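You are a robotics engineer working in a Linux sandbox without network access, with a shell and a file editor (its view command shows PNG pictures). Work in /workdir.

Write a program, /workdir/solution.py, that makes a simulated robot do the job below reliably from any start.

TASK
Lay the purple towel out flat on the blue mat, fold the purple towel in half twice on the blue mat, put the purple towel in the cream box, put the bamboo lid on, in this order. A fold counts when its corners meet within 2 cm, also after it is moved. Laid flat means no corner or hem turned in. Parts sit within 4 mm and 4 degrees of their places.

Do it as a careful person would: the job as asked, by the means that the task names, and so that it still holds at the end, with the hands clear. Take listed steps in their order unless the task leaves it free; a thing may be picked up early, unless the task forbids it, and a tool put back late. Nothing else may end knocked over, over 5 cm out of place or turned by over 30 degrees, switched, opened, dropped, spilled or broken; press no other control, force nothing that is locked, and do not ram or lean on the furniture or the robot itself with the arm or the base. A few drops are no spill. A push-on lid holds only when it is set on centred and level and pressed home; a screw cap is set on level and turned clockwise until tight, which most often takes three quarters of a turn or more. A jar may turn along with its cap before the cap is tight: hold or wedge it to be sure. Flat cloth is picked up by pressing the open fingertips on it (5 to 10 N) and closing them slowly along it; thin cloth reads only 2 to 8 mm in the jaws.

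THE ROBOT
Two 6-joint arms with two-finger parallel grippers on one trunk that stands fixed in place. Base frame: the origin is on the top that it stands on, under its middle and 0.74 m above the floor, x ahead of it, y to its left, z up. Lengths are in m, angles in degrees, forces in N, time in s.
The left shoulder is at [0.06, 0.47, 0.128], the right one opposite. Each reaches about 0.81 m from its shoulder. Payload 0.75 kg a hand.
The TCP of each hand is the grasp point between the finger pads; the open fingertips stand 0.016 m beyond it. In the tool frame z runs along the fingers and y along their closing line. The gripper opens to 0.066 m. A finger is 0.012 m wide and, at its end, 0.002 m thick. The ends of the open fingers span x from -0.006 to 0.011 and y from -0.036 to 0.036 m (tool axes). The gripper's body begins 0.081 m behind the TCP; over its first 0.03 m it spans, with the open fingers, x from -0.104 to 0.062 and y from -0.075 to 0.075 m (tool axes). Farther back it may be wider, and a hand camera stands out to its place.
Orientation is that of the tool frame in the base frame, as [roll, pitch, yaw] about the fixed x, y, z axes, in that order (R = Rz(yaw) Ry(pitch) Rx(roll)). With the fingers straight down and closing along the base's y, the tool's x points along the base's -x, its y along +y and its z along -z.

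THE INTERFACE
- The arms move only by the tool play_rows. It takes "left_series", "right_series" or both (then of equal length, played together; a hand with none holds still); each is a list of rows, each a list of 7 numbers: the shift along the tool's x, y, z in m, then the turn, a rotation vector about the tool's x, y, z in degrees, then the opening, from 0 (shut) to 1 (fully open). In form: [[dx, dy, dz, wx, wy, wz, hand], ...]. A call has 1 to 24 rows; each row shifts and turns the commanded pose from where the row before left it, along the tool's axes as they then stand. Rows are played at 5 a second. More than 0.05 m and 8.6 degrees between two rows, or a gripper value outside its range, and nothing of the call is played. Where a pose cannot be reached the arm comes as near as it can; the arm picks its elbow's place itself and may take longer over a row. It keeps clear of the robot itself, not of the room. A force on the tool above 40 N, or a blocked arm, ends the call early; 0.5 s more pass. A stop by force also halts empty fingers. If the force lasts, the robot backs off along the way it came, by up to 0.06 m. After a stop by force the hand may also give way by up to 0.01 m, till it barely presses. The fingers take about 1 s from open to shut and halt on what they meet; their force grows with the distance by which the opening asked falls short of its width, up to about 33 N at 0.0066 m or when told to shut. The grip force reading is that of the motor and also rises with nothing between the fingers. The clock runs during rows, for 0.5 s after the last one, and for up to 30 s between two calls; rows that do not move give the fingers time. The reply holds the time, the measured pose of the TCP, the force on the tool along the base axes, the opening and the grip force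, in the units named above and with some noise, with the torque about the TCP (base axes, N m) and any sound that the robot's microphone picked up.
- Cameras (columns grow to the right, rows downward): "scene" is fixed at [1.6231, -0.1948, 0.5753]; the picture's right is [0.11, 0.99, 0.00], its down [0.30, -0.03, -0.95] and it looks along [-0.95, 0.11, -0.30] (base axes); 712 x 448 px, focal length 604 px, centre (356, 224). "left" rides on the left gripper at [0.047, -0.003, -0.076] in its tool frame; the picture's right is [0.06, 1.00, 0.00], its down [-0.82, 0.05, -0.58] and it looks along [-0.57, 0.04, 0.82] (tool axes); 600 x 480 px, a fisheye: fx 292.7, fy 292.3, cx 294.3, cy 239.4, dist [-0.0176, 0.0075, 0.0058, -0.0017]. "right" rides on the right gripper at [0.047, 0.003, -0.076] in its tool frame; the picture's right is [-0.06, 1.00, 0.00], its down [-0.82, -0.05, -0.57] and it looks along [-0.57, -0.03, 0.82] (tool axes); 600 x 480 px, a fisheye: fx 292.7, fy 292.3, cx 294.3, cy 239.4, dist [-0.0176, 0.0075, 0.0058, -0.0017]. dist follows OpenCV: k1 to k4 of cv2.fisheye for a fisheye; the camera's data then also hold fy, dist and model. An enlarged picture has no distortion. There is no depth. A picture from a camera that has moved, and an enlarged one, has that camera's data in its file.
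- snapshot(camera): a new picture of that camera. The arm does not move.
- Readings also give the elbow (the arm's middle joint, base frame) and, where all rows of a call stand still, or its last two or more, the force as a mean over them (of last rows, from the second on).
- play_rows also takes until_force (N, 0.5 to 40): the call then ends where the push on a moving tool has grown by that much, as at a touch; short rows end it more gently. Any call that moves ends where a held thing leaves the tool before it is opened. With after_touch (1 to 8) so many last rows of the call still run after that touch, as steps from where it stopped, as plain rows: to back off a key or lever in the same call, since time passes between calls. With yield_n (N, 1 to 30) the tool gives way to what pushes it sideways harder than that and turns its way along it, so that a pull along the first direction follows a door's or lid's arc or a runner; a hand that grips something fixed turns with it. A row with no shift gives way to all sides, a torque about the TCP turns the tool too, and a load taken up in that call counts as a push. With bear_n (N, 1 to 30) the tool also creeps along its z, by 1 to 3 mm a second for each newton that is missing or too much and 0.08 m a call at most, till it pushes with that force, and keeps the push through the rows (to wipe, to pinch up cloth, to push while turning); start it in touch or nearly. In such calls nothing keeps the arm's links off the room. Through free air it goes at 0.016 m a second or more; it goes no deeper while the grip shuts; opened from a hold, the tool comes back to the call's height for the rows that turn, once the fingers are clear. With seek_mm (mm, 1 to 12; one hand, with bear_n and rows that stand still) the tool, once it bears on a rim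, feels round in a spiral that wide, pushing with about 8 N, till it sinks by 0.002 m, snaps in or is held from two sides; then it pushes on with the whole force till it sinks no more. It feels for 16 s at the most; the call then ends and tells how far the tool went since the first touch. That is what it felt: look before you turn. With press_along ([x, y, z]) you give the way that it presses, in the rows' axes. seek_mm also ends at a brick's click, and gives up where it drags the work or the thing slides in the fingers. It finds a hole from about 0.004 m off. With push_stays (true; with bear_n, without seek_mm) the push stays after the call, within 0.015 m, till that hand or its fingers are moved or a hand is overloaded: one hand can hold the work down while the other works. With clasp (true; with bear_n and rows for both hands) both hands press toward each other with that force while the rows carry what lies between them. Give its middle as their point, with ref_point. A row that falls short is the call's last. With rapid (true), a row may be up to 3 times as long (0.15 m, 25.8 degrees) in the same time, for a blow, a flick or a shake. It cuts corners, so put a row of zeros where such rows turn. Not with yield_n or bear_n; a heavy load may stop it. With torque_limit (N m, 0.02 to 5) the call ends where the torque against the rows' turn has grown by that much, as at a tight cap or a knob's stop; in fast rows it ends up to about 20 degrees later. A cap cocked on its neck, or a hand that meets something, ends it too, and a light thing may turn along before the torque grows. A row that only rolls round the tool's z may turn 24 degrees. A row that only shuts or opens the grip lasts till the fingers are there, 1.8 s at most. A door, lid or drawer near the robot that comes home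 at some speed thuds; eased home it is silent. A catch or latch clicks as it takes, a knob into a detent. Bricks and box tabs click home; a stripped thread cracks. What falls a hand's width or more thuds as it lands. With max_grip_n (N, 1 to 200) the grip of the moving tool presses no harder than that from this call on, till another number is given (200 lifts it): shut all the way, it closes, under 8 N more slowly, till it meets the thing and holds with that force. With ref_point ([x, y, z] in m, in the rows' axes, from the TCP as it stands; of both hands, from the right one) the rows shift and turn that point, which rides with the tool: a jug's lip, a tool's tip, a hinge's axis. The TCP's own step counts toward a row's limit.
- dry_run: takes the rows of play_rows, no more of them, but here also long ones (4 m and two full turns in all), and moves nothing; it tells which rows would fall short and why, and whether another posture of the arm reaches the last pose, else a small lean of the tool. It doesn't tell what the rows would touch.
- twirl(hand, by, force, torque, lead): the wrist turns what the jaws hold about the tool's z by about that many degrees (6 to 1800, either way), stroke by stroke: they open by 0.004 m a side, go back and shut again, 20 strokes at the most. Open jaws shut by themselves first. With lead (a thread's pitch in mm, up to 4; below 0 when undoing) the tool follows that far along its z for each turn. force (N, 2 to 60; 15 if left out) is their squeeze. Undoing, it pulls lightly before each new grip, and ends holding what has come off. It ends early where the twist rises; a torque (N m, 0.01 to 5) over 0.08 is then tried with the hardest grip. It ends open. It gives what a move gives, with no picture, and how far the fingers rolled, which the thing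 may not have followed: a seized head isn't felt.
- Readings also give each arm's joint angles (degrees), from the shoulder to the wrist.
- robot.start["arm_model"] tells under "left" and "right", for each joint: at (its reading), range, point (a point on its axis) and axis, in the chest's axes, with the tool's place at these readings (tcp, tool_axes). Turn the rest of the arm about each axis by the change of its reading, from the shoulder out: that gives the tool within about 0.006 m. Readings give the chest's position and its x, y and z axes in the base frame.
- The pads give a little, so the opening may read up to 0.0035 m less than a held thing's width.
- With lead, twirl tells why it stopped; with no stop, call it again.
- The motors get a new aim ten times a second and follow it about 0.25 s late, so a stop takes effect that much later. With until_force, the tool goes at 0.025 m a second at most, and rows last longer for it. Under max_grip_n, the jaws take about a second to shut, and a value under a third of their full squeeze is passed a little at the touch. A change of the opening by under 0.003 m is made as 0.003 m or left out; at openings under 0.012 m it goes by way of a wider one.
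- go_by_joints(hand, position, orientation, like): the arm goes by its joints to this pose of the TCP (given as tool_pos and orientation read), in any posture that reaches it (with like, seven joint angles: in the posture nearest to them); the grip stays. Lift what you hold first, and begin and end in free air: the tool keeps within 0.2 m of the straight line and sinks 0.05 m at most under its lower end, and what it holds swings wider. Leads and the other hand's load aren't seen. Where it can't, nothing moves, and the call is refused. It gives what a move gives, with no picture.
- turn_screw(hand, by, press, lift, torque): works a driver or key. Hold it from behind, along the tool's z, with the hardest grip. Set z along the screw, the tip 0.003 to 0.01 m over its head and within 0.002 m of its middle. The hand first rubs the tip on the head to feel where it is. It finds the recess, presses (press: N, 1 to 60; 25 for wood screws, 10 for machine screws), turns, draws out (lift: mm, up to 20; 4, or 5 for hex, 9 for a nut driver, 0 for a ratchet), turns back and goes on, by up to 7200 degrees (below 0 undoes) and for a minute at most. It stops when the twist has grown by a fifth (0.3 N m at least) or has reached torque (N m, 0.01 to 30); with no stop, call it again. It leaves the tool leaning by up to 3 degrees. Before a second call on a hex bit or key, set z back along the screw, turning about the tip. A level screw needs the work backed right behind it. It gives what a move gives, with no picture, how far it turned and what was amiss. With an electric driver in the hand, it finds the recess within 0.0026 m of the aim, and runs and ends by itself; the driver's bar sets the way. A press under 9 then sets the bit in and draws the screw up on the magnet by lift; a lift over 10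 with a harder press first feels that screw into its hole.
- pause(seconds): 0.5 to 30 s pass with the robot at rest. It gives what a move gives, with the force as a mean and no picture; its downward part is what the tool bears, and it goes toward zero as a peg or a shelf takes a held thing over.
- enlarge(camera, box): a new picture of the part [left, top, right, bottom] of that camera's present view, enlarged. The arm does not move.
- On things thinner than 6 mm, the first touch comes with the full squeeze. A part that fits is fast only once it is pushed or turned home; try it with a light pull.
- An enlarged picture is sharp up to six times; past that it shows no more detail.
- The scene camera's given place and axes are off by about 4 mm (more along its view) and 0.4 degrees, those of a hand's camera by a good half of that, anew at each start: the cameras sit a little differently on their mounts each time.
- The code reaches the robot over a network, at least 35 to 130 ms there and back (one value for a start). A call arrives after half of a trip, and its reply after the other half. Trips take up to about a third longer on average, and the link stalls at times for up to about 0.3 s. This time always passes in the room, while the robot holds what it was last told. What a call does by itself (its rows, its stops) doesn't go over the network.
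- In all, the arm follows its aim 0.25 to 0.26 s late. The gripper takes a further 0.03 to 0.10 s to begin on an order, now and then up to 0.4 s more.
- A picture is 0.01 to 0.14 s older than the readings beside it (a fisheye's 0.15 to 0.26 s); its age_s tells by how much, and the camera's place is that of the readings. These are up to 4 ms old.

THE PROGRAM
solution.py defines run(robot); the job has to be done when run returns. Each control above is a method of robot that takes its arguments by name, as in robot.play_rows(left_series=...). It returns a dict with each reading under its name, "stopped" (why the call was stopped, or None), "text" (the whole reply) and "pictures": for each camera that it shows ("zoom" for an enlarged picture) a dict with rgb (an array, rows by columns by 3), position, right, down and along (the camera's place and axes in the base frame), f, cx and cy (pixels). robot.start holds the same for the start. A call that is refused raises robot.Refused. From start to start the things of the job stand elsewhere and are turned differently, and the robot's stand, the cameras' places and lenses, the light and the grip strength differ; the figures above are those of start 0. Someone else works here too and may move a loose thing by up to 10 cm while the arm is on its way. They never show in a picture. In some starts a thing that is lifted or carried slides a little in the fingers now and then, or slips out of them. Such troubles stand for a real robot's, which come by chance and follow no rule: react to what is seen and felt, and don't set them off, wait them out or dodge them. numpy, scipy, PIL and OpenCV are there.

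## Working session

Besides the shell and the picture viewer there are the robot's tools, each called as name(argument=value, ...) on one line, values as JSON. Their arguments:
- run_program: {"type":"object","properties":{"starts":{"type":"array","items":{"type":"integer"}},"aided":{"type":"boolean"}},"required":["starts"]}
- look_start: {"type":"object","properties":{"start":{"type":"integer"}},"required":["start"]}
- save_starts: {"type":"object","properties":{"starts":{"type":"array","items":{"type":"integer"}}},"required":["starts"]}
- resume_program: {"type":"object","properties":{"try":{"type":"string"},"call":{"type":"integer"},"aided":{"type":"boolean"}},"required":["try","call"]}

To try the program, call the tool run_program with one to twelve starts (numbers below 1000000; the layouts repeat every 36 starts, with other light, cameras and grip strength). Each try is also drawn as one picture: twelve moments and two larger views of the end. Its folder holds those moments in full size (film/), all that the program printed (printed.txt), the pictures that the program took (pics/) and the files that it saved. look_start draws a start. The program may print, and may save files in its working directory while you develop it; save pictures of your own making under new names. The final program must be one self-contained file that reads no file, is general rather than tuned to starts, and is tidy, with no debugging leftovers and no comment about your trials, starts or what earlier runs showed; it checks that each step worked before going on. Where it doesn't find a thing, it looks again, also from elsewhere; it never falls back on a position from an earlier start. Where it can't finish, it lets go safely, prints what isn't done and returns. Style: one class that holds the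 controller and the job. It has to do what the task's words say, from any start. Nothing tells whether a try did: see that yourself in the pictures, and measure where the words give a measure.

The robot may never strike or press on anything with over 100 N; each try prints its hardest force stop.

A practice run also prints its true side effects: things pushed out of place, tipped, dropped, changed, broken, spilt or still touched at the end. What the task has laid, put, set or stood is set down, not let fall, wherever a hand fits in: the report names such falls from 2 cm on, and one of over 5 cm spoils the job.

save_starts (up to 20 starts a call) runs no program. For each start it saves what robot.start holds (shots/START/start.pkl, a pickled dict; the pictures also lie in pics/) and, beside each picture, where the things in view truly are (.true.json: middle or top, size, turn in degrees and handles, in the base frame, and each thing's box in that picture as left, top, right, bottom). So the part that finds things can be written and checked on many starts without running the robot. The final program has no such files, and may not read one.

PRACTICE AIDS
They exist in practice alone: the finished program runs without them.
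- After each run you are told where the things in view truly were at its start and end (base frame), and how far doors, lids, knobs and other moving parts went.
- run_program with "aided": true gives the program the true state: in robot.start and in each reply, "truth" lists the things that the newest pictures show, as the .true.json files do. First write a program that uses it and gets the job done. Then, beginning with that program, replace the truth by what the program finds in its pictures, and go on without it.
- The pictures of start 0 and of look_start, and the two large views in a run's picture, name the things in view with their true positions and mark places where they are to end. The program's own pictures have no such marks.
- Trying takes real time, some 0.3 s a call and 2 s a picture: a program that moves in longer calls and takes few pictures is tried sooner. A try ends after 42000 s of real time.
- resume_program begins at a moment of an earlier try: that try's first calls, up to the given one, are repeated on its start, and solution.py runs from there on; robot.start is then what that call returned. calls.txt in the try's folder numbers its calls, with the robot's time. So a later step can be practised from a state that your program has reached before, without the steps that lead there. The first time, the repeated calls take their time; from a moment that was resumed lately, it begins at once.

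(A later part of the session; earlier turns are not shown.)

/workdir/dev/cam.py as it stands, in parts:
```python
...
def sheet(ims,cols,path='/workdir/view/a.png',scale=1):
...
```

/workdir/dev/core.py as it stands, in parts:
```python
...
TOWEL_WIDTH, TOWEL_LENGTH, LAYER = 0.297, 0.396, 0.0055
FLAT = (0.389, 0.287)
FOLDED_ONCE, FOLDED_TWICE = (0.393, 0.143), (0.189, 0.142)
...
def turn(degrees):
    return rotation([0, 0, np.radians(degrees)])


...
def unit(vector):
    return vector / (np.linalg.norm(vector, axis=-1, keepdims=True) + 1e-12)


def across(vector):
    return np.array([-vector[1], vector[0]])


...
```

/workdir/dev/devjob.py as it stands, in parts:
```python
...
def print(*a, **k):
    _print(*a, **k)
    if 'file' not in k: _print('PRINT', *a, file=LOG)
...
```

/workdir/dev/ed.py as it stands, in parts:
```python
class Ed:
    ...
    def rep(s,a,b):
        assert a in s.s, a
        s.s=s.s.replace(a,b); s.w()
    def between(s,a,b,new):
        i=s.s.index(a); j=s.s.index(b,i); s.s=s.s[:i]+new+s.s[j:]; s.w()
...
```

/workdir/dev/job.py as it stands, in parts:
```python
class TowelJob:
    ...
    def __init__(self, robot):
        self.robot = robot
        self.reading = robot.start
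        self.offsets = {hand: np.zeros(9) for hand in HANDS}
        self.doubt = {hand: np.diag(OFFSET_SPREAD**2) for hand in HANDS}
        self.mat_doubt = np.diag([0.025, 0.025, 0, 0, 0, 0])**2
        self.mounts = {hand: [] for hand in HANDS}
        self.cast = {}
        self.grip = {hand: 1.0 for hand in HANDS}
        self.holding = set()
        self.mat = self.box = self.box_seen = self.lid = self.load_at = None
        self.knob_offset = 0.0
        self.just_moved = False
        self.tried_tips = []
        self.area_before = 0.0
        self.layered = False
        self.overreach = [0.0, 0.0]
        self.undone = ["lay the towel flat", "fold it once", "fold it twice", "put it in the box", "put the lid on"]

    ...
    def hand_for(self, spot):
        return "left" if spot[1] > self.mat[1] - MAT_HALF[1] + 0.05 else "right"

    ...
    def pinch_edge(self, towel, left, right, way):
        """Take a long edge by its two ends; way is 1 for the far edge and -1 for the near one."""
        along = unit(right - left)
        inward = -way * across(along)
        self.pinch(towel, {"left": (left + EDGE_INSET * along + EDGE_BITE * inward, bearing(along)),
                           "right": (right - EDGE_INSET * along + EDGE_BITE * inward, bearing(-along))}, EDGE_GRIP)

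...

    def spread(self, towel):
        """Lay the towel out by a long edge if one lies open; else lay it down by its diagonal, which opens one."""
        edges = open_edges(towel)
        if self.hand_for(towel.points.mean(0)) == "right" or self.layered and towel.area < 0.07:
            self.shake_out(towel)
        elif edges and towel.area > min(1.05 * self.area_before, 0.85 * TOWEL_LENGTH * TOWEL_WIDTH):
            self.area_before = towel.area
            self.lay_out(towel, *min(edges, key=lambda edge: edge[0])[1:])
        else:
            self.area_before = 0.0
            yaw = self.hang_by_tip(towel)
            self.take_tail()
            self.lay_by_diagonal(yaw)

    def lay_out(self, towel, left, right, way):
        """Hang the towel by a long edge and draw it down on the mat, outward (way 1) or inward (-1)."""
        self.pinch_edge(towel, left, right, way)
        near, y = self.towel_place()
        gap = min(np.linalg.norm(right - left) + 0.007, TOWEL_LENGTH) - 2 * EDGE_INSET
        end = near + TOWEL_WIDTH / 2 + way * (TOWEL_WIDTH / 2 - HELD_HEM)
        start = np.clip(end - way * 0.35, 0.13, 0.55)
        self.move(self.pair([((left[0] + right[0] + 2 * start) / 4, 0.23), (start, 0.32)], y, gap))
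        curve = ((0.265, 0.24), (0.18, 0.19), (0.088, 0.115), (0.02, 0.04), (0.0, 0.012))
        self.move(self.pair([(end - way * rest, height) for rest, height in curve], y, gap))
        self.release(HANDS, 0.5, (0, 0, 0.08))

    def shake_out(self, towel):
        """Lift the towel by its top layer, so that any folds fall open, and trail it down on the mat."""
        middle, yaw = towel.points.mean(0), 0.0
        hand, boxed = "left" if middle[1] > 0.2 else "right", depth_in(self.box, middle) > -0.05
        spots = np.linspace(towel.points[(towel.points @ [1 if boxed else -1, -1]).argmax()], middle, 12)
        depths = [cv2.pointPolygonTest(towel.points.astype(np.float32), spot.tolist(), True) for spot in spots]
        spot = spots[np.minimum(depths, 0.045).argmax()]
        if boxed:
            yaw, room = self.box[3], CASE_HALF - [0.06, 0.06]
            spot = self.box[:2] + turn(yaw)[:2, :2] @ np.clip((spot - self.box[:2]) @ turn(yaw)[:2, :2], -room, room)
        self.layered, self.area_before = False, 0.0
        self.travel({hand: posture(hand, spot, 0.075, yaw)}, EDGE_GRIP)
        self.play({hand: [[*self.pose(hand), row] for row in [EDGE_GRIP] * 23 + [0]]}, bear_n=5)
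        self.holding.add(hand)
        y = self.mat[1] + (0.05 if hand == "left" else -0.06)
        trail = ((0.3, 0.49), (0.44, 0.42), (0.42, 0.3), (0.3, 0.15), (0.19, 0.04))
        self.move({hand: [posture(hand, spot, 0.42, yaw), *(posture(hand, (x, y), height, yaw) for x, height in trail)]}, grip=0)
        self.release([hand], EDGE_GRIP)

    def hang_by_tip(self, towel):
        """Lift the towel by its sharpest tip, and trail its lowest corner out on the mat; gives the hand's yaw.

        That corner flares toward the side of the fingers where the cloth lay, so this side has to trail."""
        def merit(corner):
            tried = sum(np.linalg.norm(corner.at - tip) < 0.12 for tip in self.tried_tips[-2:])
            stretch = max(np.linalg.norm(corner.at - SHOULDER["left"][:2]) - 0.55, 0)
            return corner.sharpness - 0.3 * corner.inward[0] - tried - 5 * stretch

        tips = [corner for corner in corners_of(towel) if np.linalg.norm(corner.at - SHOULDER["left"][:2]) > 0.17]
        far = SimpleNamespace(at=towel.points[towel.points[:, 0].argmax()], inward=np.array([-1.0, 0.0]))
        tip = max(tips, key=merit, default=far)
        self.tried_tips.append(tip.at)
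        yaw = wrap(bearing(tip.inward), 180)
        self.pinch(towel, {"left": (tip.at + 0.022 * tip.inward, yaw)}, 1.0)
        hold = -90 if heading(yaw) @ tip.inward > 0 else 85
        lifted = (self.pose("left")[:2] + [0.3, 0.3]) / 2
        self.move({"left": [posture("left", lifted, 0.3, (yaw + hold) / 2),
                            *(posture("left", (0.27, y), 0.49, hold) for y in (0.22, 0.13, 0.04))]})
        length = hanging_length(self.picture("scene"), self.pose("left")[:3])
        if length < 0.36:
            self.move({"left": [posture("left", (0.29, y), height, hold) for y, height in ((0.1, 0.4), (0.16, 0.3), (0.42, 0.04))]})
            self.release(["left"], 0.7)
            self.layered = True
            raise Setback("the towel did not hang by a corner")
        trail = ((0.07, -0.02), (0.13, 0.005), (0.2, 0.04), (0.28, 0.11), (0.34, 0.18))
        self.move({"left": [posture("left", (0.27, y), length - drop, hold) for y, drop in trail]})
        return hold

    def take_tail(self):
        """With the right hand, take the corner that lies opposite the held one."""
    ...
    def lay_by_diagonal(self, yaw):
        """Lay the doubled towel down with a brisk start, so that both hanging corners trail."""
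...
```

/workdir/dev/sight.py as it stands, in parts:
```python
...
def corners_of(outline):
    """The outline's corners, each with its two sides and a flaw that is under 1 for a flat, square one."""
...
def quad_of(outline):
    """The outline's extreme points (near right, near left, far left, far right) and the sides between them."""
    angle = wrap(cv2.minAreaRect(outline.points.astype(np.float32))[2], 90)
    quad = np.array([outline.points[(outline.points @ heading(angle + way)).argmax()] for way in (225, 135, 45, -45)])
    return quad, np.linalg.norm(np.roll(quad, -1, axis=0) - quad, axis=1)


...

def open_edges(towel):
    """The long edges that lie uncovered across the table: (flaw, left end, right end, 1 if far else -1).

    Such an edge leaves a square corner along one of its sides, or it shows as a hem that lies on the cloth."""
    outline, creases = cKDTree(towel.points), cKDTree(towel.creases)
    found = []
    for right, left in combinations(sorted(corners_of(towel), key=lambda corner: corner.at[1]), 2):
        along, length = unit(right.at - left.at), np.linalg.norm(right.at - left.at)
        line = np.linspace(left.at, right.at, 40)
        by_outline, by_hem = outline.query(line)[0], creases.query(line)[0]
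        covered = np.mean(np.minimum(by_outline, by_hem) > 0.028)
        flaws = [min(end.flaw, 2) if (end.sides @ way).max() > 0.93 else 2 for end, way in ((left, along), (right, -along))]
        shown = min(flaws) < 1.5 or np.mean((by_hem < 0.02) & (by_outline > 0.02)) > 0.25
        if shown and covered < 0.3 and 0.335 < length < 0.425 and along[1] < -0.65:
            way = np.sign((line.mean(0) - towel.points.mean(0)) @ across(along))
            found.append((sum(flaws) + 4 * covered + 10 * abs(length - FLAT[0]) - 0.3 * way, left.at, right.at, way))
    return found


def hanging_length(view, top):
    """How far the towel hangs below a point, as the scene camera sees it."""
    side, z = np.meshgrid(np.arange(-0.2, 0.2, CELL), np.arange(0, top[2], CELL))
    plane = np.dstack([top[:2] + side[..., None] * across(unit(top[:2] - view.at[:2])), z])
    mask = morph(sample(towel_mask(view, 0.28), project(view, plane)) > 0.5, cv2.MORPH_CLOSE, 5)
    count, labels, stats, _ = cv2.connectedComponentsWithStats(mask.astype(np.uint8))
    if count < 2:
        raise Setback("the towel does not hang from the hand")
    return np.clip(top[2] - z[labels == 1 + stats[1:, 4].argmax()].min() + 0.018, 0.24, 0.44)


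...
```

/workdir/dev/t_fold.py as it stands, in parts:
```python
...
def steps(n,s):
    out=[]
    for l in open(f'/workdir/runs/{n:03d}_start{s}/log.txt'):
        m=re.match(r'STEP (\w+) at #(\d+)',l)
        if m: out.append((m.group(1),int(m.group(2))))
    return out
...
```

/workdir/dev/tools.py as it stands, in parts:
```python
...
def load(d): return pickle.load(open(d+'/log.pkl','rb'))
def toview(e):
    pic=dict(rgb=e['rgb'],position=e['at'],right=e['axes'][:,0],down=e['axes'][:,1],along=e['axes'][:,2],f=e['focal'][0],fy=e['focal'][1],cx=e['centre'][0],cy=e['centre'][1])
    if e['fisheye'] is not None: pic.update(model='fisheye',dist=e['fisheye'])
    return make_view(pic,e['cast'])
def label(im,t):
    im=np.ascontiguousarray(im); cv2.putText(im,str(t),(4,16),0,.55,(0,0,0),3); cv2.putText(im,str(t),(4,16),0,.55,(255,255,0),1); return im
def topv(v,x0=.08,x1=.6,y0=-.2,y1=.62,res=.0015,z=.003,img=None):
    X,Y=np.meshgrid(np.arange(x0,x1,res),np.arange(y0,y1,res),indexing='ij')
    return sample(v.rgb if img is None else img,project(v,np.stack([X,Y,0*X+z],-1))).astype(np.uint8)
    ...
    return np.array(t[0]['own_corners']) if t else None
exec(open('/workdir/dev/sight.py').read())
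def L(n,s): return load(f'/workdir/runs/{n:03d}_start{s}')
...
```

```bash
cd /workdir/dev; cat t_m2.py; echo ------; cat t_m3.py; echo -----; cat t_m.py | head -60; echo ----; python t_m3.py 2>&1 | tail -80
```

```text
exec(open('/workdir/dev/tools.py').read())
D=pickle.load(open('/workdir/dev/m.pkl','rb')); ims=[]
for r in D[int(sys.argv[1]):int(sys.argv[2])]:
    x0,y0=.13,r['mat'][1]-.25; res=.0018
    a=topv(toview(r['left']),x0,x0+.36,y0,y0+.54,res,z=.008); b=topv(toview(r['right']),x0,x0+.36,y0,y0+.54,res,z=.008); h=a.shape[1]//3
    a[:,:h]=b[:,:h]; q=lambda t:(int((t[1]-y0)/res),int((t[0]-x0)/res))
    if r['edge'] is not None:
        for t in r['edge']: cv2.circle(a,q(t),5,(255,0,0),2)
    ims.append(label(a,f"{r['n']}/{r['s']} #{r['call']} -> {r['after'].area if r['after'] else 0:.3f}"))
sheet(ims,5)
------
exec(open('/workdir/dev/tools.py').read())
D=pickle.load(open('/workdir/dev/m.pkl','rb'))
for r in D:
    towel=r['towel']; outline, creases = cKDTree(towel.points), cKDTree(towel.creases)
    print(f"{r['n']}/{r['s']} #{r['call']} -> {r['after'].area if r['after'] else 0:.3f} area {towel.area:.3f}")
    for right, left in combinations(sorted(corners_of(towel), key=lambda corner: corner.at[1]), 2):
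        along, length = unit(right.at - left.at), np.linalg.norm(right.at - left.at)
        if not (0.3<length<0.44 and along[1]<-0.6): continue
        line = np.linspace(left.at, right.at, 40)
        by_outline, by_hem = outline.query(line)[0], creases.query(line)[0]
        covered = np.mean(np.minimum(by_outline, by_hem) > 0.028)
        flaws = [min(end.flaw, 2) if (end.sides @ way).max() > 0.93 else 2 for end, way in ((left, along), (right, -along))]
        hem=np.mean((by_hem < 0.02) & (by_outline > 0.02)); way = np.sign((line.mean(0) - towel.points.mean(0)) @ across(along))
        print(f"     slant {along[0]:+.2f} way {way:+.0f} len {length:.3f} covered {covered:.2f} flaws {flaws[0]:.1f} {flaws[1]:.1f} hem {hem:.2f} score {sum(flaws) + 4 * covered + 10 * abs(length - FLAT[0]) - 0.3 * way:.2f}", 'PICKED' if r['edge'] is not None and np.allclose(r['edge'],[left.at,right.at],atol=.004) else '')
-----
exec(open('/workdir/dev/t_fold.py').read().split("if __name__")[0])
ims=[]; D=[]
for d in sorted(glob.glob('/workdir/runs/0*')):
    n,s=int(d.split('/')[-1][:3]),int(d.split('start')[1])
    if n<11 or not os.path.exists(d+'/notes.pkl'): continue
    try: S=steps(n,s)
    except: continue
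    if not any(m=='lay_by_diagonal' for m,c in S): continue
    V,C=load(d); N=[x for x in pickle.load(open(d+'/notes.pkl','rb')) if x[0]=='towel']; off=matoff(V)
    for m,c in S:
        if m!='lay_by_diagonal': continue
        k=next((i for i,x in enumerate(N) if x[1]>c),None)
        if k is None: continue
        x=N[k]; nx=next(((m,cc) for m,cc in S if cc>=x[1] and m in('hang_by_tip','lay_out','shake_out','fold_across')),('',0))
        edge=None
        if nx[0]=='lay_out':
            a=pickle.load(open(d+f'/states/{nx[1]}_lay_out.pkl','rb'))[1]; edge=a[1:3]
        W=[e for e in V[:x[2]] if e['name']=='left'][-1]; W2=[e for e in V[:x[2]] if e['name']=='right'][-1]
        keep=lambda e:{k:v for k,v in e.items() if k!='reading'}
        D.append(dict(n=n,s=s,call=x[1],towel=x[3],edge=edge,after=N[k+1][3] if k+1<len(N) else None,views=[keep(e) for e in V[x[2]-3:x[2]] if e['step']=='survey' and e['name']!='scene'],left=keep(W),right=keep(W2),mat=V[-1]['mat'],off=off))
pickle.dump(D,open('/workdir/dev/m.pkl','wb')); print(len(D))
----
46/7 #48 -> 0.108 area 0.060
     slant +0.52 way -1 len 0.377 covered 0.00 flaws 0.6 2.0 hem 0.40 score 2.98 PICKED
     slant +0.22 way +1 len 0.409 covered 0.07 flaws 2.0 2.0 hem 0.55 score 4.20 
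     slant -0.59 way -1 len 0.377 covered 0.15 flaws 2.0 0.4 hem 0.35 score 3.38 
46/8 #56 -> 0.108 area 0.057
     slant +0.58 way -1 len 0.373 covered 0.00 flaws 0.4 2.0 hem 0.53 score 2.90 PICKED
     slant +0.24 way +1 len 0.405 covered 0.07 flaws 2.0 2.0 hem 0.23 score 4.16 
     slant -0.58 way -1 len 0.377 covered 0.07 flaws 2.0 0.5 hem 0.40 score 3.21 
51/10 #59 -> 0.112 area 0.054
     slant +0.41 way -1 len 0.339 covered 0.00 flaws 0.5 1.1 hem 0.28 score 2.41 PICKED
     slant +0.11 way -1 len 0.388 covered 0.03 flaws 2.0 2.0 hem 0.65 score 4.41 
     slant +0.54 way -1 len 0.346 covered 0.00 flaws 0.5 2.0 hem 0.50 score 3.22 
     slant +0.24 way +1 len 0.378 covered 0.00 flaws 2.0 1.4 hem 0.65 score 3.19 
     slant +0.06 way +1 len 0.433 covered 0.00 flaws 1.8 1.4 hem 0.00 score 3.28 
     slant -0.46 way -1 len 0.347 covered 0.10 flaws 1.8 0.4 hem 0.23 score 3.31 
51/15 #71 -> 0.107 area 0.063
     slant +0.57 way -1 len 0.392 covered 0.20 flaws 0.2 2.0 hem 0.00 score 3.37 PICKED
     slant -0.56 way -1 len 0.382 covered 0.45 flaws 2.0 0.3 hem 0.12 score 4.43 
51/15 #238 -> 0.000 area 0.045
     slant +0.31 way -1 len 0.391 covered 0.00 flaws 0.3 2.0 hem 0.00 score 2.67 PICKED
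     slant -0.04 way +1 len 0.410 covered 0.45 flaws 1.0 2.0 hem 0.05 score 4.71 
51/34 #50 -> 0.110 area 0.056
     slant +0.49 way -1 len 0.372 covered 0.00 flaws 0.6 2.0 hem 0.53 score 3.08 PICKED
     slant +0.29 way +1 len 0.410 covered 0.00 flaws 2.0 2.0 hem 0.60 score 3.91 
     slant -0.53 way -1 len 0.355 covered 0.00 flaws 2.0 0.5 hem 0.42 score 3.14 
51/35 #63 -> 0.110 area 0.053
     slant +0.56 way -1 len 0.370 covered 0.00 flaws 0.5 2.0 hem 0.50 score 3.00 PICKED
     slant +0.34 way +1 len 0.406 covered 0.00 flaws 2.0 2.0 hem 0.50 score 3.87 
     slant -0.51 way -1 len 0.354 covered 0.00 flaws 2.0 0.5 hem 0.45 score 3.12 
53/36 #47 -> 0.057 area 0.057
     slant +0.49 way -1 len 0.364 covered 0.00 flaws 0.8 2.0 hem 0.38 score 3.30 
     slant +0.23 way +1 len 0.403 covered 0.23 flaws 2.0 2.0 hem 0.35 score 4.74 
     slant -0.56 way -1 len 0.360 covered 0.05 flaws 2.0 0.3 hem 0.42 score 3.11 PICKED
53/36 #104 -> 0.047 area 0.053
     slant -0.54 way -1 len 0.319 covered 0.00 flaws 0.3 0.5 hem 0.00 score 1.83 
53/36 #139 -> 0.097 area 0.047
     slant +0.54 way -1 len 0.379 covered 0.03 flaws 0.5 0.9 hem 0.12 score 1.91 PICKED
     slant +0.14 way +1 len 0.411 covered 0.12 flaws 2.0 2.0 hem 0.15 score 4.42 
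     slant +0.67 way -1 len 0.359 covered 0.12 flaws 2.0 0.4 hem 0.35 score 3.53 
     slant +0.25 way +1 len 0.368 covered 0.20 flaws 2.0 2.0 hem 0.05 score 4.71 
     slant +0.08 way +1 len 0.394 covered 0.42 flaws 2.0 2.0 hem 0.00 score 5.45 
     slant -0.32 way -1 len 0.348 covered 0.12 flaws 2.0 2.0 hem 0.25 score 5.21 
53/36 #250 -> 0.106 area 0.053
     slant +0.50 way -1 len 0.354 covered 0.00 flaws 0.6 0.9 hem 0.25 score 2.16 PICKED
     slant -0.63 way -1 len 0.353 covered 0.00 flaws 2.0 0.7 hem 0.38 score 3.39 
53/37 #50 -> 0.108 area 0.064
     slant +0.56 way -1 len 0.389 covered 0.15 flaws 0.3 2.0 hem 0.12 score 3.24 PICKED
     slant -0.57 way -1 len 0.380 covered 0.45 flaws 2.0 0.4 hem 0.15 score 4.62 
53/37 #234 -> 0.068 area 0.040
     slant -0.14 way +1 len 0.431 covered 0.07 flaws 0.6 1.3 hem 0.00 score 2.24 
     slant -0.24 way +1 len 0.416 covered 0.17 flaws 0.6 1.7 hem 0.00 score 2.89 PICKED
     slant -0.06 way -1 len 0.437 covered 0.00 flaws 1.2 1.7 hem 0.62 score 3.59 
     slant -0.03 way +1 len 0.343 covered 0.40 flaws 0.6 1.2 hem 0.00 score 3.51 
     slant +0.17 way +1 len 0.381 covered 0.00 flaws 2.0 1.2 hem 0.15 score 2.97 
53/37 #290 -> 0.109 area 0.059
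     slant +0.53 way -1 len 0.375 covered 0.00 flaws 0.5 2.0 hem 0.35 score 2.95 PICKED
     slant -0.44 way -1 len 0.353 covered 0.15 flaws 2.0 0.4 hem 0.25 score 3.70 
53/38 #50 -> 0.042 area 0.059
     slant +0.56 way -1 len 0.387 covered 0.40 flaws 0.3 2.0 hem 0.10 score 4.19 
     slant +0.04 way +1 len 0.440 covered 0.00 flaws 2.0 1.5 hem 0.00 score 3.69 
     slant -0.36 way -1 len 0.371 covered 0.12 flaws 2.0 2.0 hem 0.45 score 4.98 PICKED
53/38 #105 -> 0.062 area 0.057
     slant +0.48 way -1 len 0.364 covered 0.00 flaws 0.7 2.0 hem 0.60 score 3.20 
     slant +0.24 way +1 len 0.407 covered 0.00 flaws 2.0 2.0 hem 0.62 score 3.88 
     slant -0.58 way -1 len 0.351 covered 0.00 flaws 1.9 0.2 hem 0.45 score 2.86 PICKED
53/38 #182 -> 0.095 area 0.040
     slant +0.35 way -1 len 0.351 covered 0.00 flaws 0.4 0.9 hem 0.00 score 1.98 PICKED
     slant +0.50 way -1 len 0.362 covered 0.00 flaws 2.0 0.7 hem 0.57 score 3.24 
     slant -0.29 way -1 len 0.344 covered 0.23 flaws 2.0 2.0 hem 0.07 score 5.65 
53/39 #50 -> 0.059 area 0.058
     slant +0.50 way -1 len 0.375 covered 0.00 flaws 0.5 2.0 hem 0.50 score 2.95 
     slant +0.23 way +1 len 0.408 covered 0.00 flaws 2.0 2.0 hem 0.50 score 3.89 
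     slant -0.61 way -1 len 0.377 covered 0.00 flaws 2.0 0.4 hem 0.47 score 2.77 PICKED
53/39 #105 -> 0.095 area 0.059
     slant +0.53 way -1 len 0.334 covered 0.00 flaws 2.0 2.0 hem 0.75 score 4.85 
     slant -0.61 way -1 len 0.366 covered 0.00 flaws 2.0 0.6 hem 0.00 score 3.10 PICKED
53/39 #179 -> 0.111 area 0.053
     slant +0.68 way -1 len 0.366 covered 0.00 flaws 0.5 2.0 hem 0.00 score 3.02 PICKED
     slant -0.06 way +1 len 0.355 covered 0.00 flaws 2.0 2.0 hem 0.00 score 4.04 
     slant -0.02 way +1 len 0.425 covered 0.00 flaws 1.1 2.0 hem 0.00 score 3.21 
```

```bash
cd /workdir/dev; cat > t_ways.py <<'EOF'
exec(open('/workdir/dev/t_fold.py').read().split("if __name__")[0])
for d in sorted(glob.glob('/workdir/runs/0*')):
    n,s=int(d.split('/')[-1][:3]),int(d.split('start')[1])
    if n<int(sys.argv[1]) or not os.path.exists(d+'/notes.pkl'): continue
    try: S=steps(n,s)
    except: continue
    if not any(m=='lay_out' for m,c in S): continue
    N=[x for x in pickle.load(open(d+'/notes.pkl','rb')) if x[0]=='towel']; out=[]
    for x in N:
        nx=next(((m,cc) for m,cc in S if cc>=x[1] and m in('hang_by_tip','lay_out','shake_out','fold_across','fold_along','put_in_box')),('',0))
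        t=f"{x[3].area:.3f}"
        if nx[0]=='lay_out':
            a=pickle.load(open(d+f'/states/{nx[1]}_lay_out.pkl','rb'))[1]; al=unit(a[2]-a[1])
            t+=f" L{a[3]:+.0f}/{al[0]:+.2f}/{np.linalg.norm(a[2]-a[1]):.3f}"
        else: t+=' '+{'hang_by_tip':'HANG','shake_out':'SHAKE','fold_across':'F1','fold_along':'F2','put_in_box':'BOX','':''}[nx[0]]
        out.append(t)
    print(n,s,' | '.join(out))
EOF
python t_ways.py 20
```

```text
46 34 0.035 HANG | 0.056 L-1/-0.54/0.356 | 0.059 L-1/-0.08/0.372 | 0.062 HANG | 0.060 L-1/+0.54/0.383 | 0.112 L+1/-0.10/0.394 | 0.114 F1 | 0.058 F2 | 0.027 BOX | 0.022 HANG | 0.029 HANG | 0.027 HANG | 0.029 HANG
46 35 0.033 HANG | 0.056 L-1/+0.47/0.372 | 0.112 F1 | 0.070 L-1/-0.03/0.391 | 0.072 HANG | 0.048 L-1/+0.40/0.356 | 0.108 L+1/-0.07/0.396 | 0.112 L+1/+0.00/0.393 | 0.114 F1 | 0.057 F2 | 0.027 BOX
46 7 0.025 HANG | 0.060 L-1/+0.52/0.377 | 0.108 L+1/-0.10/0.390 | 0.114 F1 | 0.057 F2 | 0.027 BOX
46 8 0.025 HANG | 0.057 L-1/+0.58/0.373 | 0.108 L-1/-0.02/0.388 | 0.113 F1 | 0.056 F2 | 0.028 BOX
51 10 0.034 HANG | 0.054 L-1/+0.41/0.339 | 0.112 F1 | 0.057 F2 | 0.029 BOX
51 15 0.025 HANG | 0.063 L-1/+0.57/0.392 | 0.107 L-1/+0.02/0.390 | 0.107 L+1/-0.16/0.396 | 0.114 F1 | 0.056 F2 | 0.027 SHAKE | 0.036 HANG | 0.045 L-1/+0.31/0.391
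51 34 0.035 HANG | 0.056 L-1/+0.49/0.372 | 0.110 L-1/-0.00/0.388 | 0.113 F1 | 0.056 F2 | 0.028 BOX
51 35 0.033 HANG | 0.053 L-1/+0.56/0.370 | 0.110 L+1/+0.03/0.393 | 0.115 F1 | 0.056 F2 | 0.027 BOX
53 36 0.037 HANG | 0.057 L-1/-0.56/0.360 | 0.057 HANG | 0.053 HANG | 0.047 L-1/+0.54/0.379 | 0.097 L-1/+0.00/0.387 | 0.101 L-1/-0.00/0.391 | 0.103 L-1/+0.03/0.396 | 0.099 HANG | 0.053 L-1/+0.50/0.354 | 0.106 L+1/-0.07/0.393 | 0.113 F1
53 37 0.024 HANG | 0.064 L-1/+0.56/0.389 | 0.108 L+1/-0.11/0.393 | 0.115 F1 | 0.056 F2 | 0.028 BOX | 0.025 SHAKE | 0.034 HANG | 0.040 L+1/-0.24/0.416 | 0.068 HANG | 0.059 L-1/+0.53/0.375 | 0.109 L-1/-0.04/0.386
53 38 0.026 HANG | 0.059 L-1/-0.36/0.371 | 0.042 HANG | 0.057 L-1/-0.58/0.351 | 0.062 L-1/-0.03/0.363 | 0.065 HANG | 0.040 L-1/+0.35/0.351 | 0.095 L+1/-0.20/0.398 | 0.113 F1 | 0.056 F2 | 0.028 SHAKE | 0.026 HANG
53 39 0.025 HANG | 0.058 L-1/-0.61/0.377 | 0.059 HANG | 0.059 L-1/-0.61/0.366 | 0.095 L-1/-0.05/0.377 | 0.099 HANG | 0.053 L-1/+0.68/0.366 | 0.111 L+1/-0.08/0.392 | 0.113 F1 | 0.056 F2 | 0.027 BOX | 0.026 SHAKE | 0.032 SHAKE
```

```bash
cd /workdir/dev; cat ed.py; cat > e1.py <<'EOF'
from ed import Ed
s = Ed('sight.py')
s.between('def open_edges(towel):', 'def hanging_length', '''def upper_edge(towel):
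    """The left and right end of the long edge that lies on top of a towel doubled along its diagonal, or None.

    It runs from a square corner on the near side to the tip on the right."""
    found = []
    for right, left in combinations(sorted(corners_of(towel), key=lambda corner: corner.at[1]), 2):
        along, length = unit(right.at - left.at), np.linalg.norm(right.at - left.at)
        flaws = [min(end.flaw, 2) if (end.sides @ way).max() > 0.93 else 2 for end, way in ((left, along), (right, -along))]
        if 0.25 < along[0] < 0.76 and 0.32 < length < 0.425 and (towel.points.mean(0) - left.at) @ across(along) > 0:
            found.append((sum(flaws) + 10 * abs(length - FLAT[0]), (left.at, right.at)))
    return min(found, key=lambda edge: edge[0], default=(0, None))[1]


def outer_edge(towel, way):
    """The left and right end of an open towel's far (way 1) or near (-1) edge; None unless it is a long one."""
    quad = quad_of(towel)[0]
    squares = [corner.at for corner in corners_of(towel) if corner.flaw < 1.2]
    left, right = (next((at for at in squares if np.linalg.norm(at - end) < 0.01), end) for end in quad[[2, 3] if way > 0 else [1, 0]])
    return (left, right) if 0.325 < np.linalg.norm(right - left) < 0.425 else None


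''')
j = Ed('job.py')
j.rep('''        self.area_before = 0.0
        self.layered = False
''', '''        self.doubled = self.layered = False
        self.laid_ways = []
''')
j.between('    def spread(self, towel):', '    def lay_out(self', '''    def spread(self, towel):
        """Lay the towel down by its diagonal, which opens a long edge; then lay it out by its long edges in turn."""
        doubled, self.doubled = self.doubled, False
        edges = {-1: upper_edge(towel)} if doubled else {}
        if towel.area > OPEN_AREA and len(self.laid_ways) < 5:
            first = -self.laid_ways[-1] if self.laid_ways else 1
            edges = {way: outer_edge(towel, way) for way in (first, -first)}
        way = next((way for way, edge in edges.items() if edge), None)
        if self.hand_for(towel.points.mean(0)) == "right" or self.layered and towel.area < OPEN_AREA:
            self.shake_out(towel)
        elif way:
            self.laid_ways.append(way)
            self.lay_out(towel, *edges[way], way)
        else:
            self.laid_ways = []
            yaw = self.hang_by_tip(towel)
            self.take_tail()
            self.lay_by_diagonal(yaw)
            self.doubled = True

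''')
j.rep('self.layered, self.area_before = False, 0.0', 'self.layered = False')
j.rep('''        self.layered = True
        self.pinch_edge(towel, far_left, far_right, 1)''', '''        self.layered, self.laid_ways = True, []
        self.pinch_edge(towel, far_left, far_right, 1)''')
c = Ed('core.py')
c.rep('FLAT = (0.389, 0.287)', 'FLAT, OPEN_AREA = (0.389, 0.287), 0.082')
EOF
python e1.py; cat tools.py | head -40
```

```text
class Ed:
    def __init__(s,p): s.p='/workdir/dev/'+p; s.s=open(s.p).read()
    def rep(s,a,b):
        assert a in s.s, a
        s.s=s.s.replace(a,b); s.w()
    def between(s,a,b,new):
        i=s.s.index(a); j=s.s.index(b,i); s.s=s.s[:i]+new+s.s[j:]; s.w()
    def w(s): open(s.p,'w').write(s.s)
exec(open('/workdir/dev/core.py').read())
exec('def sheet'+open('/workdir/dev/cam.py').read().split('def sheet')[1])
import pickle,glob,os,re,sys,time
np.set_printoptions(precision=4,suppress=True,linewidth=200)
def runs(n): return sorted(glob.glob(f'/workdir/runs/{int(n):03d}_*'),key=lambda s:int(re.search(r'start(\d+)',s).group(1)))
def load(d): return pickle.load(open(d+'/log.pkl','rb'))
def toview(e):
    pic=dict(rgb=e['rgb'],position=e['at'],right=e['axes'][:,0],down=e['axes'][:,1],along=e['axes'][:,2],f=e['focal'][0],fy=e['focal'][1],cx=e['centre'][0],cy=e['centre'][1])
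    if e['fisheye'] is not None: pic.update(model='fisheye',dist=e['fisheye'])
    return make_view(pic,e['cast'])
def label(im,t):
    im=np.ascontiguousarray(im); cv2.putText(im,str(t),(4,16),0,.55,(0,0,0),3); cv2.putText(im,str(t),(4,16),0,.55,(255,255,0),1); return im
def topv(v,x0=.08,x1=.6,y0=-.2,y1=.62,res=.0015,z=.003,img=None):
    X,Y=np.meshgrid(np.arange(x0,x1,res),np.arange(y0,y1,res),indexing='ij')
    return sample(v.rgb if img is None else img,project(v,np.stack([X,Y,0*X+z],-1))).astype(np.uint8)
def crop(v,c=(.33,.2,.15),half=.36,size=(400,300)):
    q=project(v,np.array(c)); s=half*v.focal[0]/np.linalg.norm(v.at-c)
    k=size[0]/(2*s); M=np.array([[k,0,size[0]/2-k*q[0]],[0,k,size[1]/2-k*q[1]]])
    return cv2.warpAffine(v.rgb,M,size,flags=cv2.INTER_CUBIC)
def tcorners(e):
    t=[t for t in (e['truth'] or []) if t['name']=='purple towel']
    return np.array(t[0]['own_corners']) if t else None
exec(open('/workdir/dev/sight.py').read())
def L(n,s): return load(f'/workdir/runs/{n:03d}_start{s}')
def tr(e,name):
    t=[t for t in (e['truth'] or []) if t['name']==name]
    return t[-1] if t else None
def show(V,idx,cols=3,size=None):
    sheet([label(V[i]['rgb'].copy() if size is None else cv2.resize(V[i]['rgb'],size,interpolation=cv2.INTER_AREA),f"{i} {V[i]['name']} {V[i].get('step','')}") for i in idx],cols)
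def draw(v,pose,half=CASE_HALF,im=None,col=(255,0,0)):
    im=v.rgb.copy() if im is None else im
    t=np.linspace(-1,1,33); o=np.ones_like(t)
    P=np.concatenate([np.stack(p,-1) for p in ((o,t),(-o,t),(t,o),(t,-o))])*half
    for q in project(v,pose[:3]+P@axes_of(pose)[:,:2].T): cv2.circle(im,(int(round(q[0])),int(round(q[1]))),1,col,-1)
    return im
```

```bash
cd /workdir/dev; cat > t_m4.py <<'EOF'
exec(open('/workdir/dev/tools.py').read())
D=pickle.load(open('/workdir/dev/m.pkl','rb')); ims=[]
for r in D[int(sys.argv[1]):int(sys.argv[2])]:
    x0,y0=.13,r['mat'][1]-.25; res=.002
    a=topv(toview(r['left']),x0,x0+.36,y0,y0+.54,res,z=.008); b=topv(toview(r['right']),x0,x0+.36,y0,y0+.54,res,z=.008); h=a.shape[1]//3
    a[:,:h]=b[:,:h]; q=lambda t:(int((t[1]-y0)/res),int((t[0]-x0)/res))
    e=upper_edge(r['towel'])
    if e is not None:
        for t in e: cv2.circle(a,q(t),5,(255,0,0),2)
    ims.append(label(a,f"{r['n']}/{r['s']} #{r['call']}"))
sheet(ims,6); print(len(D))
EOF
python t_m4.py 0 60
```

```text
33
```

View /workdir/view/a.png

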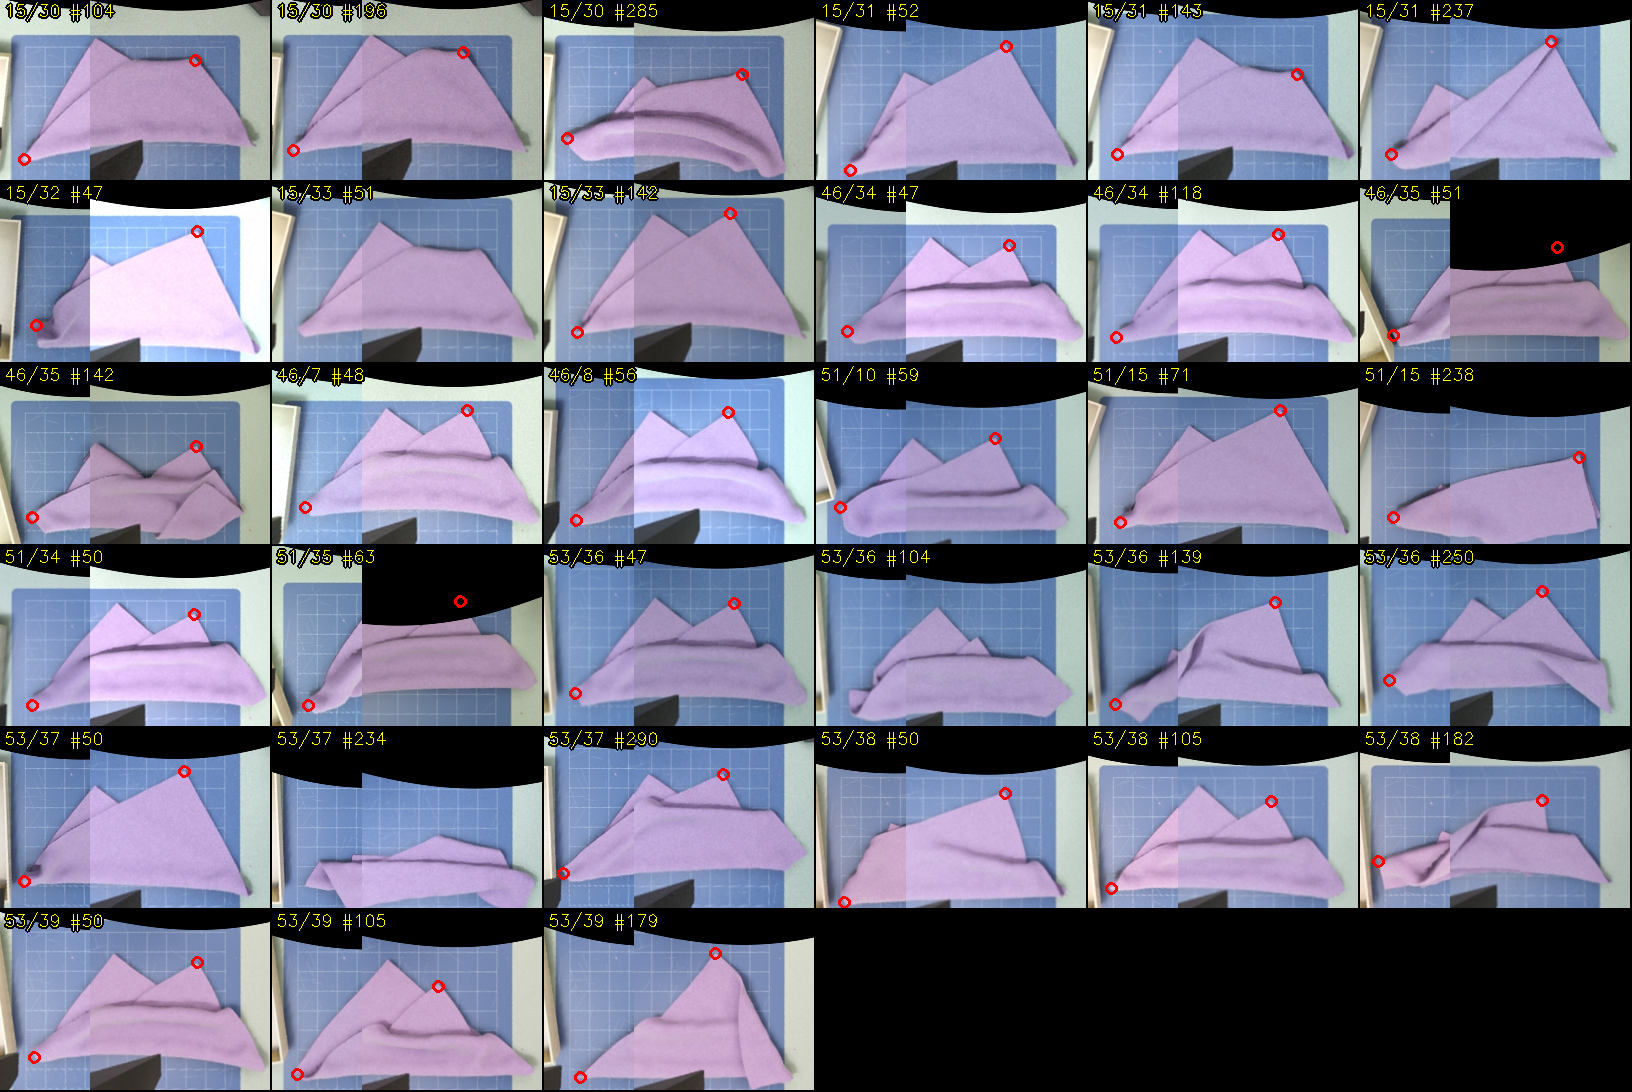

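```bash
cd /workdir/dev; cat t_fold.py; python t_fold.py 51 fold_along 2>&1 | cut -c1-220 | head -60;  python t_fold.py 53 fold_along 2>&1 | cut -c1-220 | head -60
```

```text
exec(open('/workdir/dev/tools.py').read())
def steps(n,s):
    out=[]
    for l in open(f'/workdir/runs/{n:03d}_start{s}/log.txt'):
        m=re.match(r'STEP (\w+) at #(\d+)',l)
        if m: out.append((m.group(1),int(m.group(2))))
    return out
def corners(c):
    t=[t for t in (c[2].get('truth') or []) if t['name']=='purple towel']
    return np.array(t[0]['own_corners']) if t else None
def tip(c,h):
    tcp,ax=read_pose(c[2],h); e=error_model(h,tcp,ax)@c[2]['offsets'][h] if 'offsets' in c[2] else np.zeros(6)
    return tcp+e[:3]+(rotation(e[3:])@ax)[:,2]*TCP_TO_TIP
def matoff(V):
    t=next(t for t in (tr(e,'blue mat') for e in V) if t); return np.r_[V[-1]['mat'][:2]-np.array(t['top'][:2]),0]
def trace(n,s,name):
    V,C=L(n,s); S=steps(n,s); off=matoff(V); base=V[0]['call']-1 if V[0]['call']>len(C) else 0
    for k,(nm,a) in enumerate(S):
        if nm!=name: continue
        b=next((x for m,x in S[k+1:] if m in ('survey','put_lid_on','recover')),len(C))
        print('--',n,s,name,a)
        for i in range(a,min(b,len(C))):
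            c=C[i]
            if c[0]!='play_rows': continue
            hs=[h for h in HANDS if h+'_series' in c[1]]; P=corners(c)
            print(i+1,*[f"{h[0]}{((tip(c,h)-off)*1000).round().astype(int).tolist()} o{c[2][h+'_opening']*1000:.1f}" for h in hs],None if P is None else str((P*1000).round().astype(int).tolist()).replace(', ',' '))
if __name__=='__main__':
    for d in runs(sys.argv[1]):
        s=int(d.split('start')[1])
        if len(sys.argv)<4 or str(s) in sys.argv[3:]: trace(int(sys.argv[1]),s,sys.argv[2])
-- 51 10 fold_along 107
108 l[271, 291, 63] o45.9 r[280, -354, 230] o45.9 [[226 -97 17] [221 295 16] [217 308 3] [221 -91 3]]
111 l[274, 295, 25] o45.9 [[226 -97 17] [221 295 16] [217 308 3] [221 -91 3]]
112 l[276, 295, 8] o45.9 [[226 -97 17] [221 295 15] [217 307 3] [221 -91 3]]
113 l[277, 291, 5] o6.6 [[222 -80 17] [234 304 31] [231 302 8] [217 -74 3]]
114 l[268, 300, 41] o6.0 [[226 -69 18] [222 291 73] [220 303 47] [221 -64 3]]
115 l[275, 321, 44] o5.7 [[222 -45 18] [227 310 73] [227 324 48] [217 -40 3]]
116 l[280, 129, 121] o5.7 [[222 -43 18] [231 116 146] [234 135 124] [217 -38 3]]
119 l[271, -2, 54] o5.7 [[222 -43 17] [221 -19 78] [223 2 59] [217 -38 3]]
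120 l[273, -12, 30] o5.7 [[220 -43 11] [223 -31 54] [224 -8 39] [217 -38 3]]
121 l[270, -10, 26] o5.7 [[220 -43 12] [222 -30 51] [223 -7 37] [217 -38 3]]
122 l[268, -27, 18] o40.5 [[217 -45 11] [217 -51 34] [217 -43 40] [215 -39 3]]
123 l[271, -38, 69] o40.5 [[216 -44 8] [214 -57 14] [213 -52 24] [214 -39 3]]
-- 51 15 fold_along 161
162 l[280, 297, 63] o46.1 r[290, -350, 231] o46.7 [[235 -90 18] [228 306 16] [230 314 4] [232 -84 4]]
165 l[282, 299, 24] o46.1 [[235 -90 18] [228 306 16] [230 314 4] [232 -84 4]]
166 l[280, 303, 7] o46.1 [[235 -90 18] [228 306 16] [230 314 4] [232 -84 4]]
167 l[282, 299, 5] o5.0 [[231 -73 18] [249 295 40] [250 310 21] [228 -67 4]]
168 l[276, 307, 41] o4.2 [[230 -61 18] [238 297 71] [238 318 51] [228 -55 4]]
169 l[282, 323, 42] o4.2 [[226 -44 18] [244 310 71] [245 331 52] [223 -38 4]]
170 l[288, 120, 124] o4.2 [[226 -44 18] [252 98 146] [252 129 137] [223 -38 4]]
173 l[275, -3, 54] o4.2 [[226 -44 18] [236 -21 76] [241 6 69] [223 -38 4]]
174 l[280, -12, 31] o4.2 [[225 -44 18] [241 -30 54] [246 -3 47] [223 -38 4]]
175 l[277, -8, 23] o4.2 [[223 -42 17] [239 -28 47] [243 0 39] [222 -36 4]]
176 l[276, -5, 23] o4.2 [[222 -40 17] [239 -26 47] [242 3 39] [221 -34 4]]
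177 l[273, -23, 19] o40.3 [[217 -40 11] [226 -45 20] [241 -24 32] [218 -34 4]]
178 l[275, -35, 69] o40.3 [[217 -40 10] [225 -45 16] [235 -28 25] [218 -34 4]]
-- 51 34 fold_along 120
121 l[298, 256, 62] o45.9 r[269, -370, 232] o45.9 [[229 -131 20] [245 266 17] [245 271 3] [227 -126 9]]
124 l[297, 255, 23] o45.9 [[229 -131 20] [245 266 17] [245 271 3] [227 -126 9]]
125 l[298, 256, 8] o45.9 [[229 -131 20] [245 266 17] [245 271 3] [227 -126 9]]
126 l[298, 252, 4] o5.9 [[226 -115 20] [264 268 39] [261 271 16] [224 -110 9]]
127 l[293, 264, 38] o5.6 [[227 -101 20] [257 270 77] [253 279 53] [225 -96 9]]
128 l[300, 264, 46] o5.6 [[225 -97 20] [262 267 83] [261 279 60] [224 -92 9]]
129 l[291, 57, 121] o5.6 [[225 -97 20] [250 46 153] [258 78 131] [224 -92 9]]
132 l[277, -62, 52] o5.6 [[225 -97 20] [235 -72 82] [242 -42 65] [224 -92 9]]
133 l[278, -70, 32] o5.6 [[224 -97 19] [237 -80 62] [242 -50 45] [224 -92 9]]
134 l[276, -66, 23] o5.6 [[223 -95 19] [237 -80 55] [240 -48 38] [223 -91 10]]
135 l[276, -65, 25] o5.6 [[222 -94 19] [236 -78 57] [239 -47 40] [223 -90 10]]
136 l[273, -83, 19] o39.7 [[218 -95 13] [221 -106 29] [225 -89 38] [219 -91 6]]
137 l[273, -97, 78] o39.4 [[216 -95 9] [217 -109 15] [218 -96 25] [219 -90 3]]
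-- 51 35 fold_along 135
136 l[287, 339, 62] o46.0 r[280, -360, 232] o46.0 [[226 -44 17] [235 351 15] [234 362 3] [224 -35 5]]
139 l[288, 350, 26] o46.0 [[226 -44 17] [235 351 15] [234 362 3] [224 -35 5]]
140 l[288, 349, 21] o46.0 [[226 -44 17] [235 351 15] [234 362 3] [224 -35 5]]
141 l[287, 349, 9] o46.0 [[226 -44 17] [235 351 15] [234 362 3] [224 -35 5]]
142 l[286, 343, 4] o7.0 [[225 -33 17] [238 354 26] [242 363 20] [222 -26 6]]
143 l[282, 353, 42] o4.7 [[226 -19 18] [233 350 64] [234 355 60] [222 -13 6]]
144 l[290, 139, 128] o4.7 [[226 -19 17] [244 123 147] [242 137 143] [222 -12 6]]
147 l[278, 22, 52] o4.7 [[226 -19 17] [232 8 71] [231 16 70] [222 -12 6]]
148 l[280, 13, 30] o4.7 [[225 -19 16] [233 -2 49] [234 6 50] [222 -12 6]]
149 l[278, 14, 25] o4.7 [[225 -17 16] [232 -2 43] [233 6 46] [222 -11 6]]
150 l[273, -5, 17] o39.8 [[220 -20 11] [226 -22 16] [220 -10 20] [219 -14 5]]
151 l[273, -17, 65] o39.8 [[219 -20 11] [224 -22 16] [218 -9 20] [218 -13 4]]
-- 53 37 fold_along 121
122 l[260, 328, 62] o45.9 r[285, -351, 232] o46.6 [[207 -60 18] [208 337 16] [208 348 3] [207 -51 3]]
125 l[260, 332, 23] o45.9 [[207 -60 18] [208 337 16] [208 348 3] [207 -51 3]]
126 l[258, 332, 8] o45.9 [[207 -60 18] [208 337 16] [208 348 3] [207 -51 3]]
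127 l[261, 330, 4] o7.6 [[203 -41 18] [215 335 36] [223 356 12] [203 -34 3]]
128 l[254, 336, 42] o6.5 [[203 -31 18] [207 335 75] [212 358 48] [204 -24 3]]
129 l[264, 366, 44] o6.5 [[196 3 18] [216 364 74] [224 389 50] [196 11 3]]
130 l[263, 173, 120] o6.5 [[196 4 18] [215 165 150] [226 198 131] [196 12 3]]
133 l[250, 46, 53] o6.5 [[196 4 18] [202 38 83] [212 71 63] [196 12 3]]
134 l[250, 36, 30] o6.5 [[195 4 17] [202 26 60] [211 60 40] [196 12 3]]
135 l[249, 38, 25] o6.5 [[194 4 15] [202 26 55] [209 61 35] [196 12 3]]
136 l[245, 22, 18] o40.4 [[193 3 12] [197 0 27] [198 9 38] [195 11 3]]
137 l[247, 11, 62] o40.4 [[193 3 9] [195 -2 14] [195 4 27] [195 11 3]]
-- 53 38 fold_along 253
254 l[287, 336, 61] o46.6 r[280, -349, 233] o46.0 [[232 343 11] [220 -51 16] [218 -43 3] [233 355 3]]
257 l[287, 340, 24] o46.6 [[232 343 11] [220 -51 16] [218 -43 3] [233 355 3]]
258 l[286, 340, 7] o46.6 [[232 343 12] [220 -51 16] [218 -43 3] [233 355 3]]
259 l[288, 337, 5] o6.7 [[244 354 23] [217 -35 16] [216 -27 3] [253 364 6]]
260 l[280, 345, 40] o4.8 [[230 352 58] [219 -23 15] [216 -17 3] [243 369 40]]
261 l[289, 361, 43] o4.8 [[239 369 60] [215 -4 15] [213 3 3] [252 386 44]]
262 l[287, 162, 122] o4.8 [[236 158 137] [215 -3 15] [212 3 3] [252 188 126]]
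265 l[273, 39, 53] o4.8 [[222 37 67] [214 -3 15] [212 3 3] [241 65 60]]
266 l[275, 28, 31] o4.8 [[224 22 45] [214 -3 14] [212 3 3] [252 54 45]]
267 l[271, 32, 25] o4.8 [[224 16 37] [212 -1 11] [211 6 3] [251 56 41]]
268 l[265, 14, 19] o39.9 [[216 6 18] [207 1 12] [206 7 3] [239 27 44]]
269 l[268, 5, 62] o39.9 [[214 7 17] [206 2 11] [205 8 3] [222 19 32]]
-- 53 39 fold_along 250
251 l[259, 233, 64] o45.9 r[285, -357, 232] o45.9 [[226 -150 3] [206 245 3] [207 234 19] [226 -158 19]]
254 l[259, 236, 23] o45.9 [[226 -150 3] [206 245 3] [207 234 19] [226 -158 19]]
255 l[261, 236, 9] o45.9 [[226 -150 3] [206 245 3] [207 234 19] [226 -158 19]]
256 l[263, 233, 5] o6.8 [[223 -136 3] [225 256 9] [216 243 29] [223 -144 19]]
257 l[254, 243, 39] o5.0 [[223 -121 3] [214 262 45] [206 239 63] [223 -129 19]]
258 l[261, 262, 44] o5.0 [[218 -100 3] [220 281 50] [212 257 66] [218 -108 19]]
259 l[273, 70, 121] o5.0 [[217 -98 3] [232 89 130] [223 54 137] [217 -106 19]]
262 l[271, -64, 55] o5.0 [[217 -98 3] [239 -41 68] [220 -78 72] [217 -106 19]]
263 l[267, -73, 31] o5.0 [[217 -98 3] [234 -52 46] [216 -89 46] [216 -106 17]]
264 l[266, -70, 25] o5.0 [[217 -97 3] [236 -50 42] [217 -90 40] [215 -105 17]]
265 l[266, -68, 22] o5.0 [[216 -96 3] [239 -47 41] [218 -90 40] [215 -103 18]]
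266 l[266, -85, 16] o40.6 [[215 -95 3] [225 -92 35] [213 -103 17] [211 -103 11]]
267 l[270, -97, 75] o40.3 [[214 -94 3] [221 -93 30] [212 -103 16] [210 -102 10]]
```

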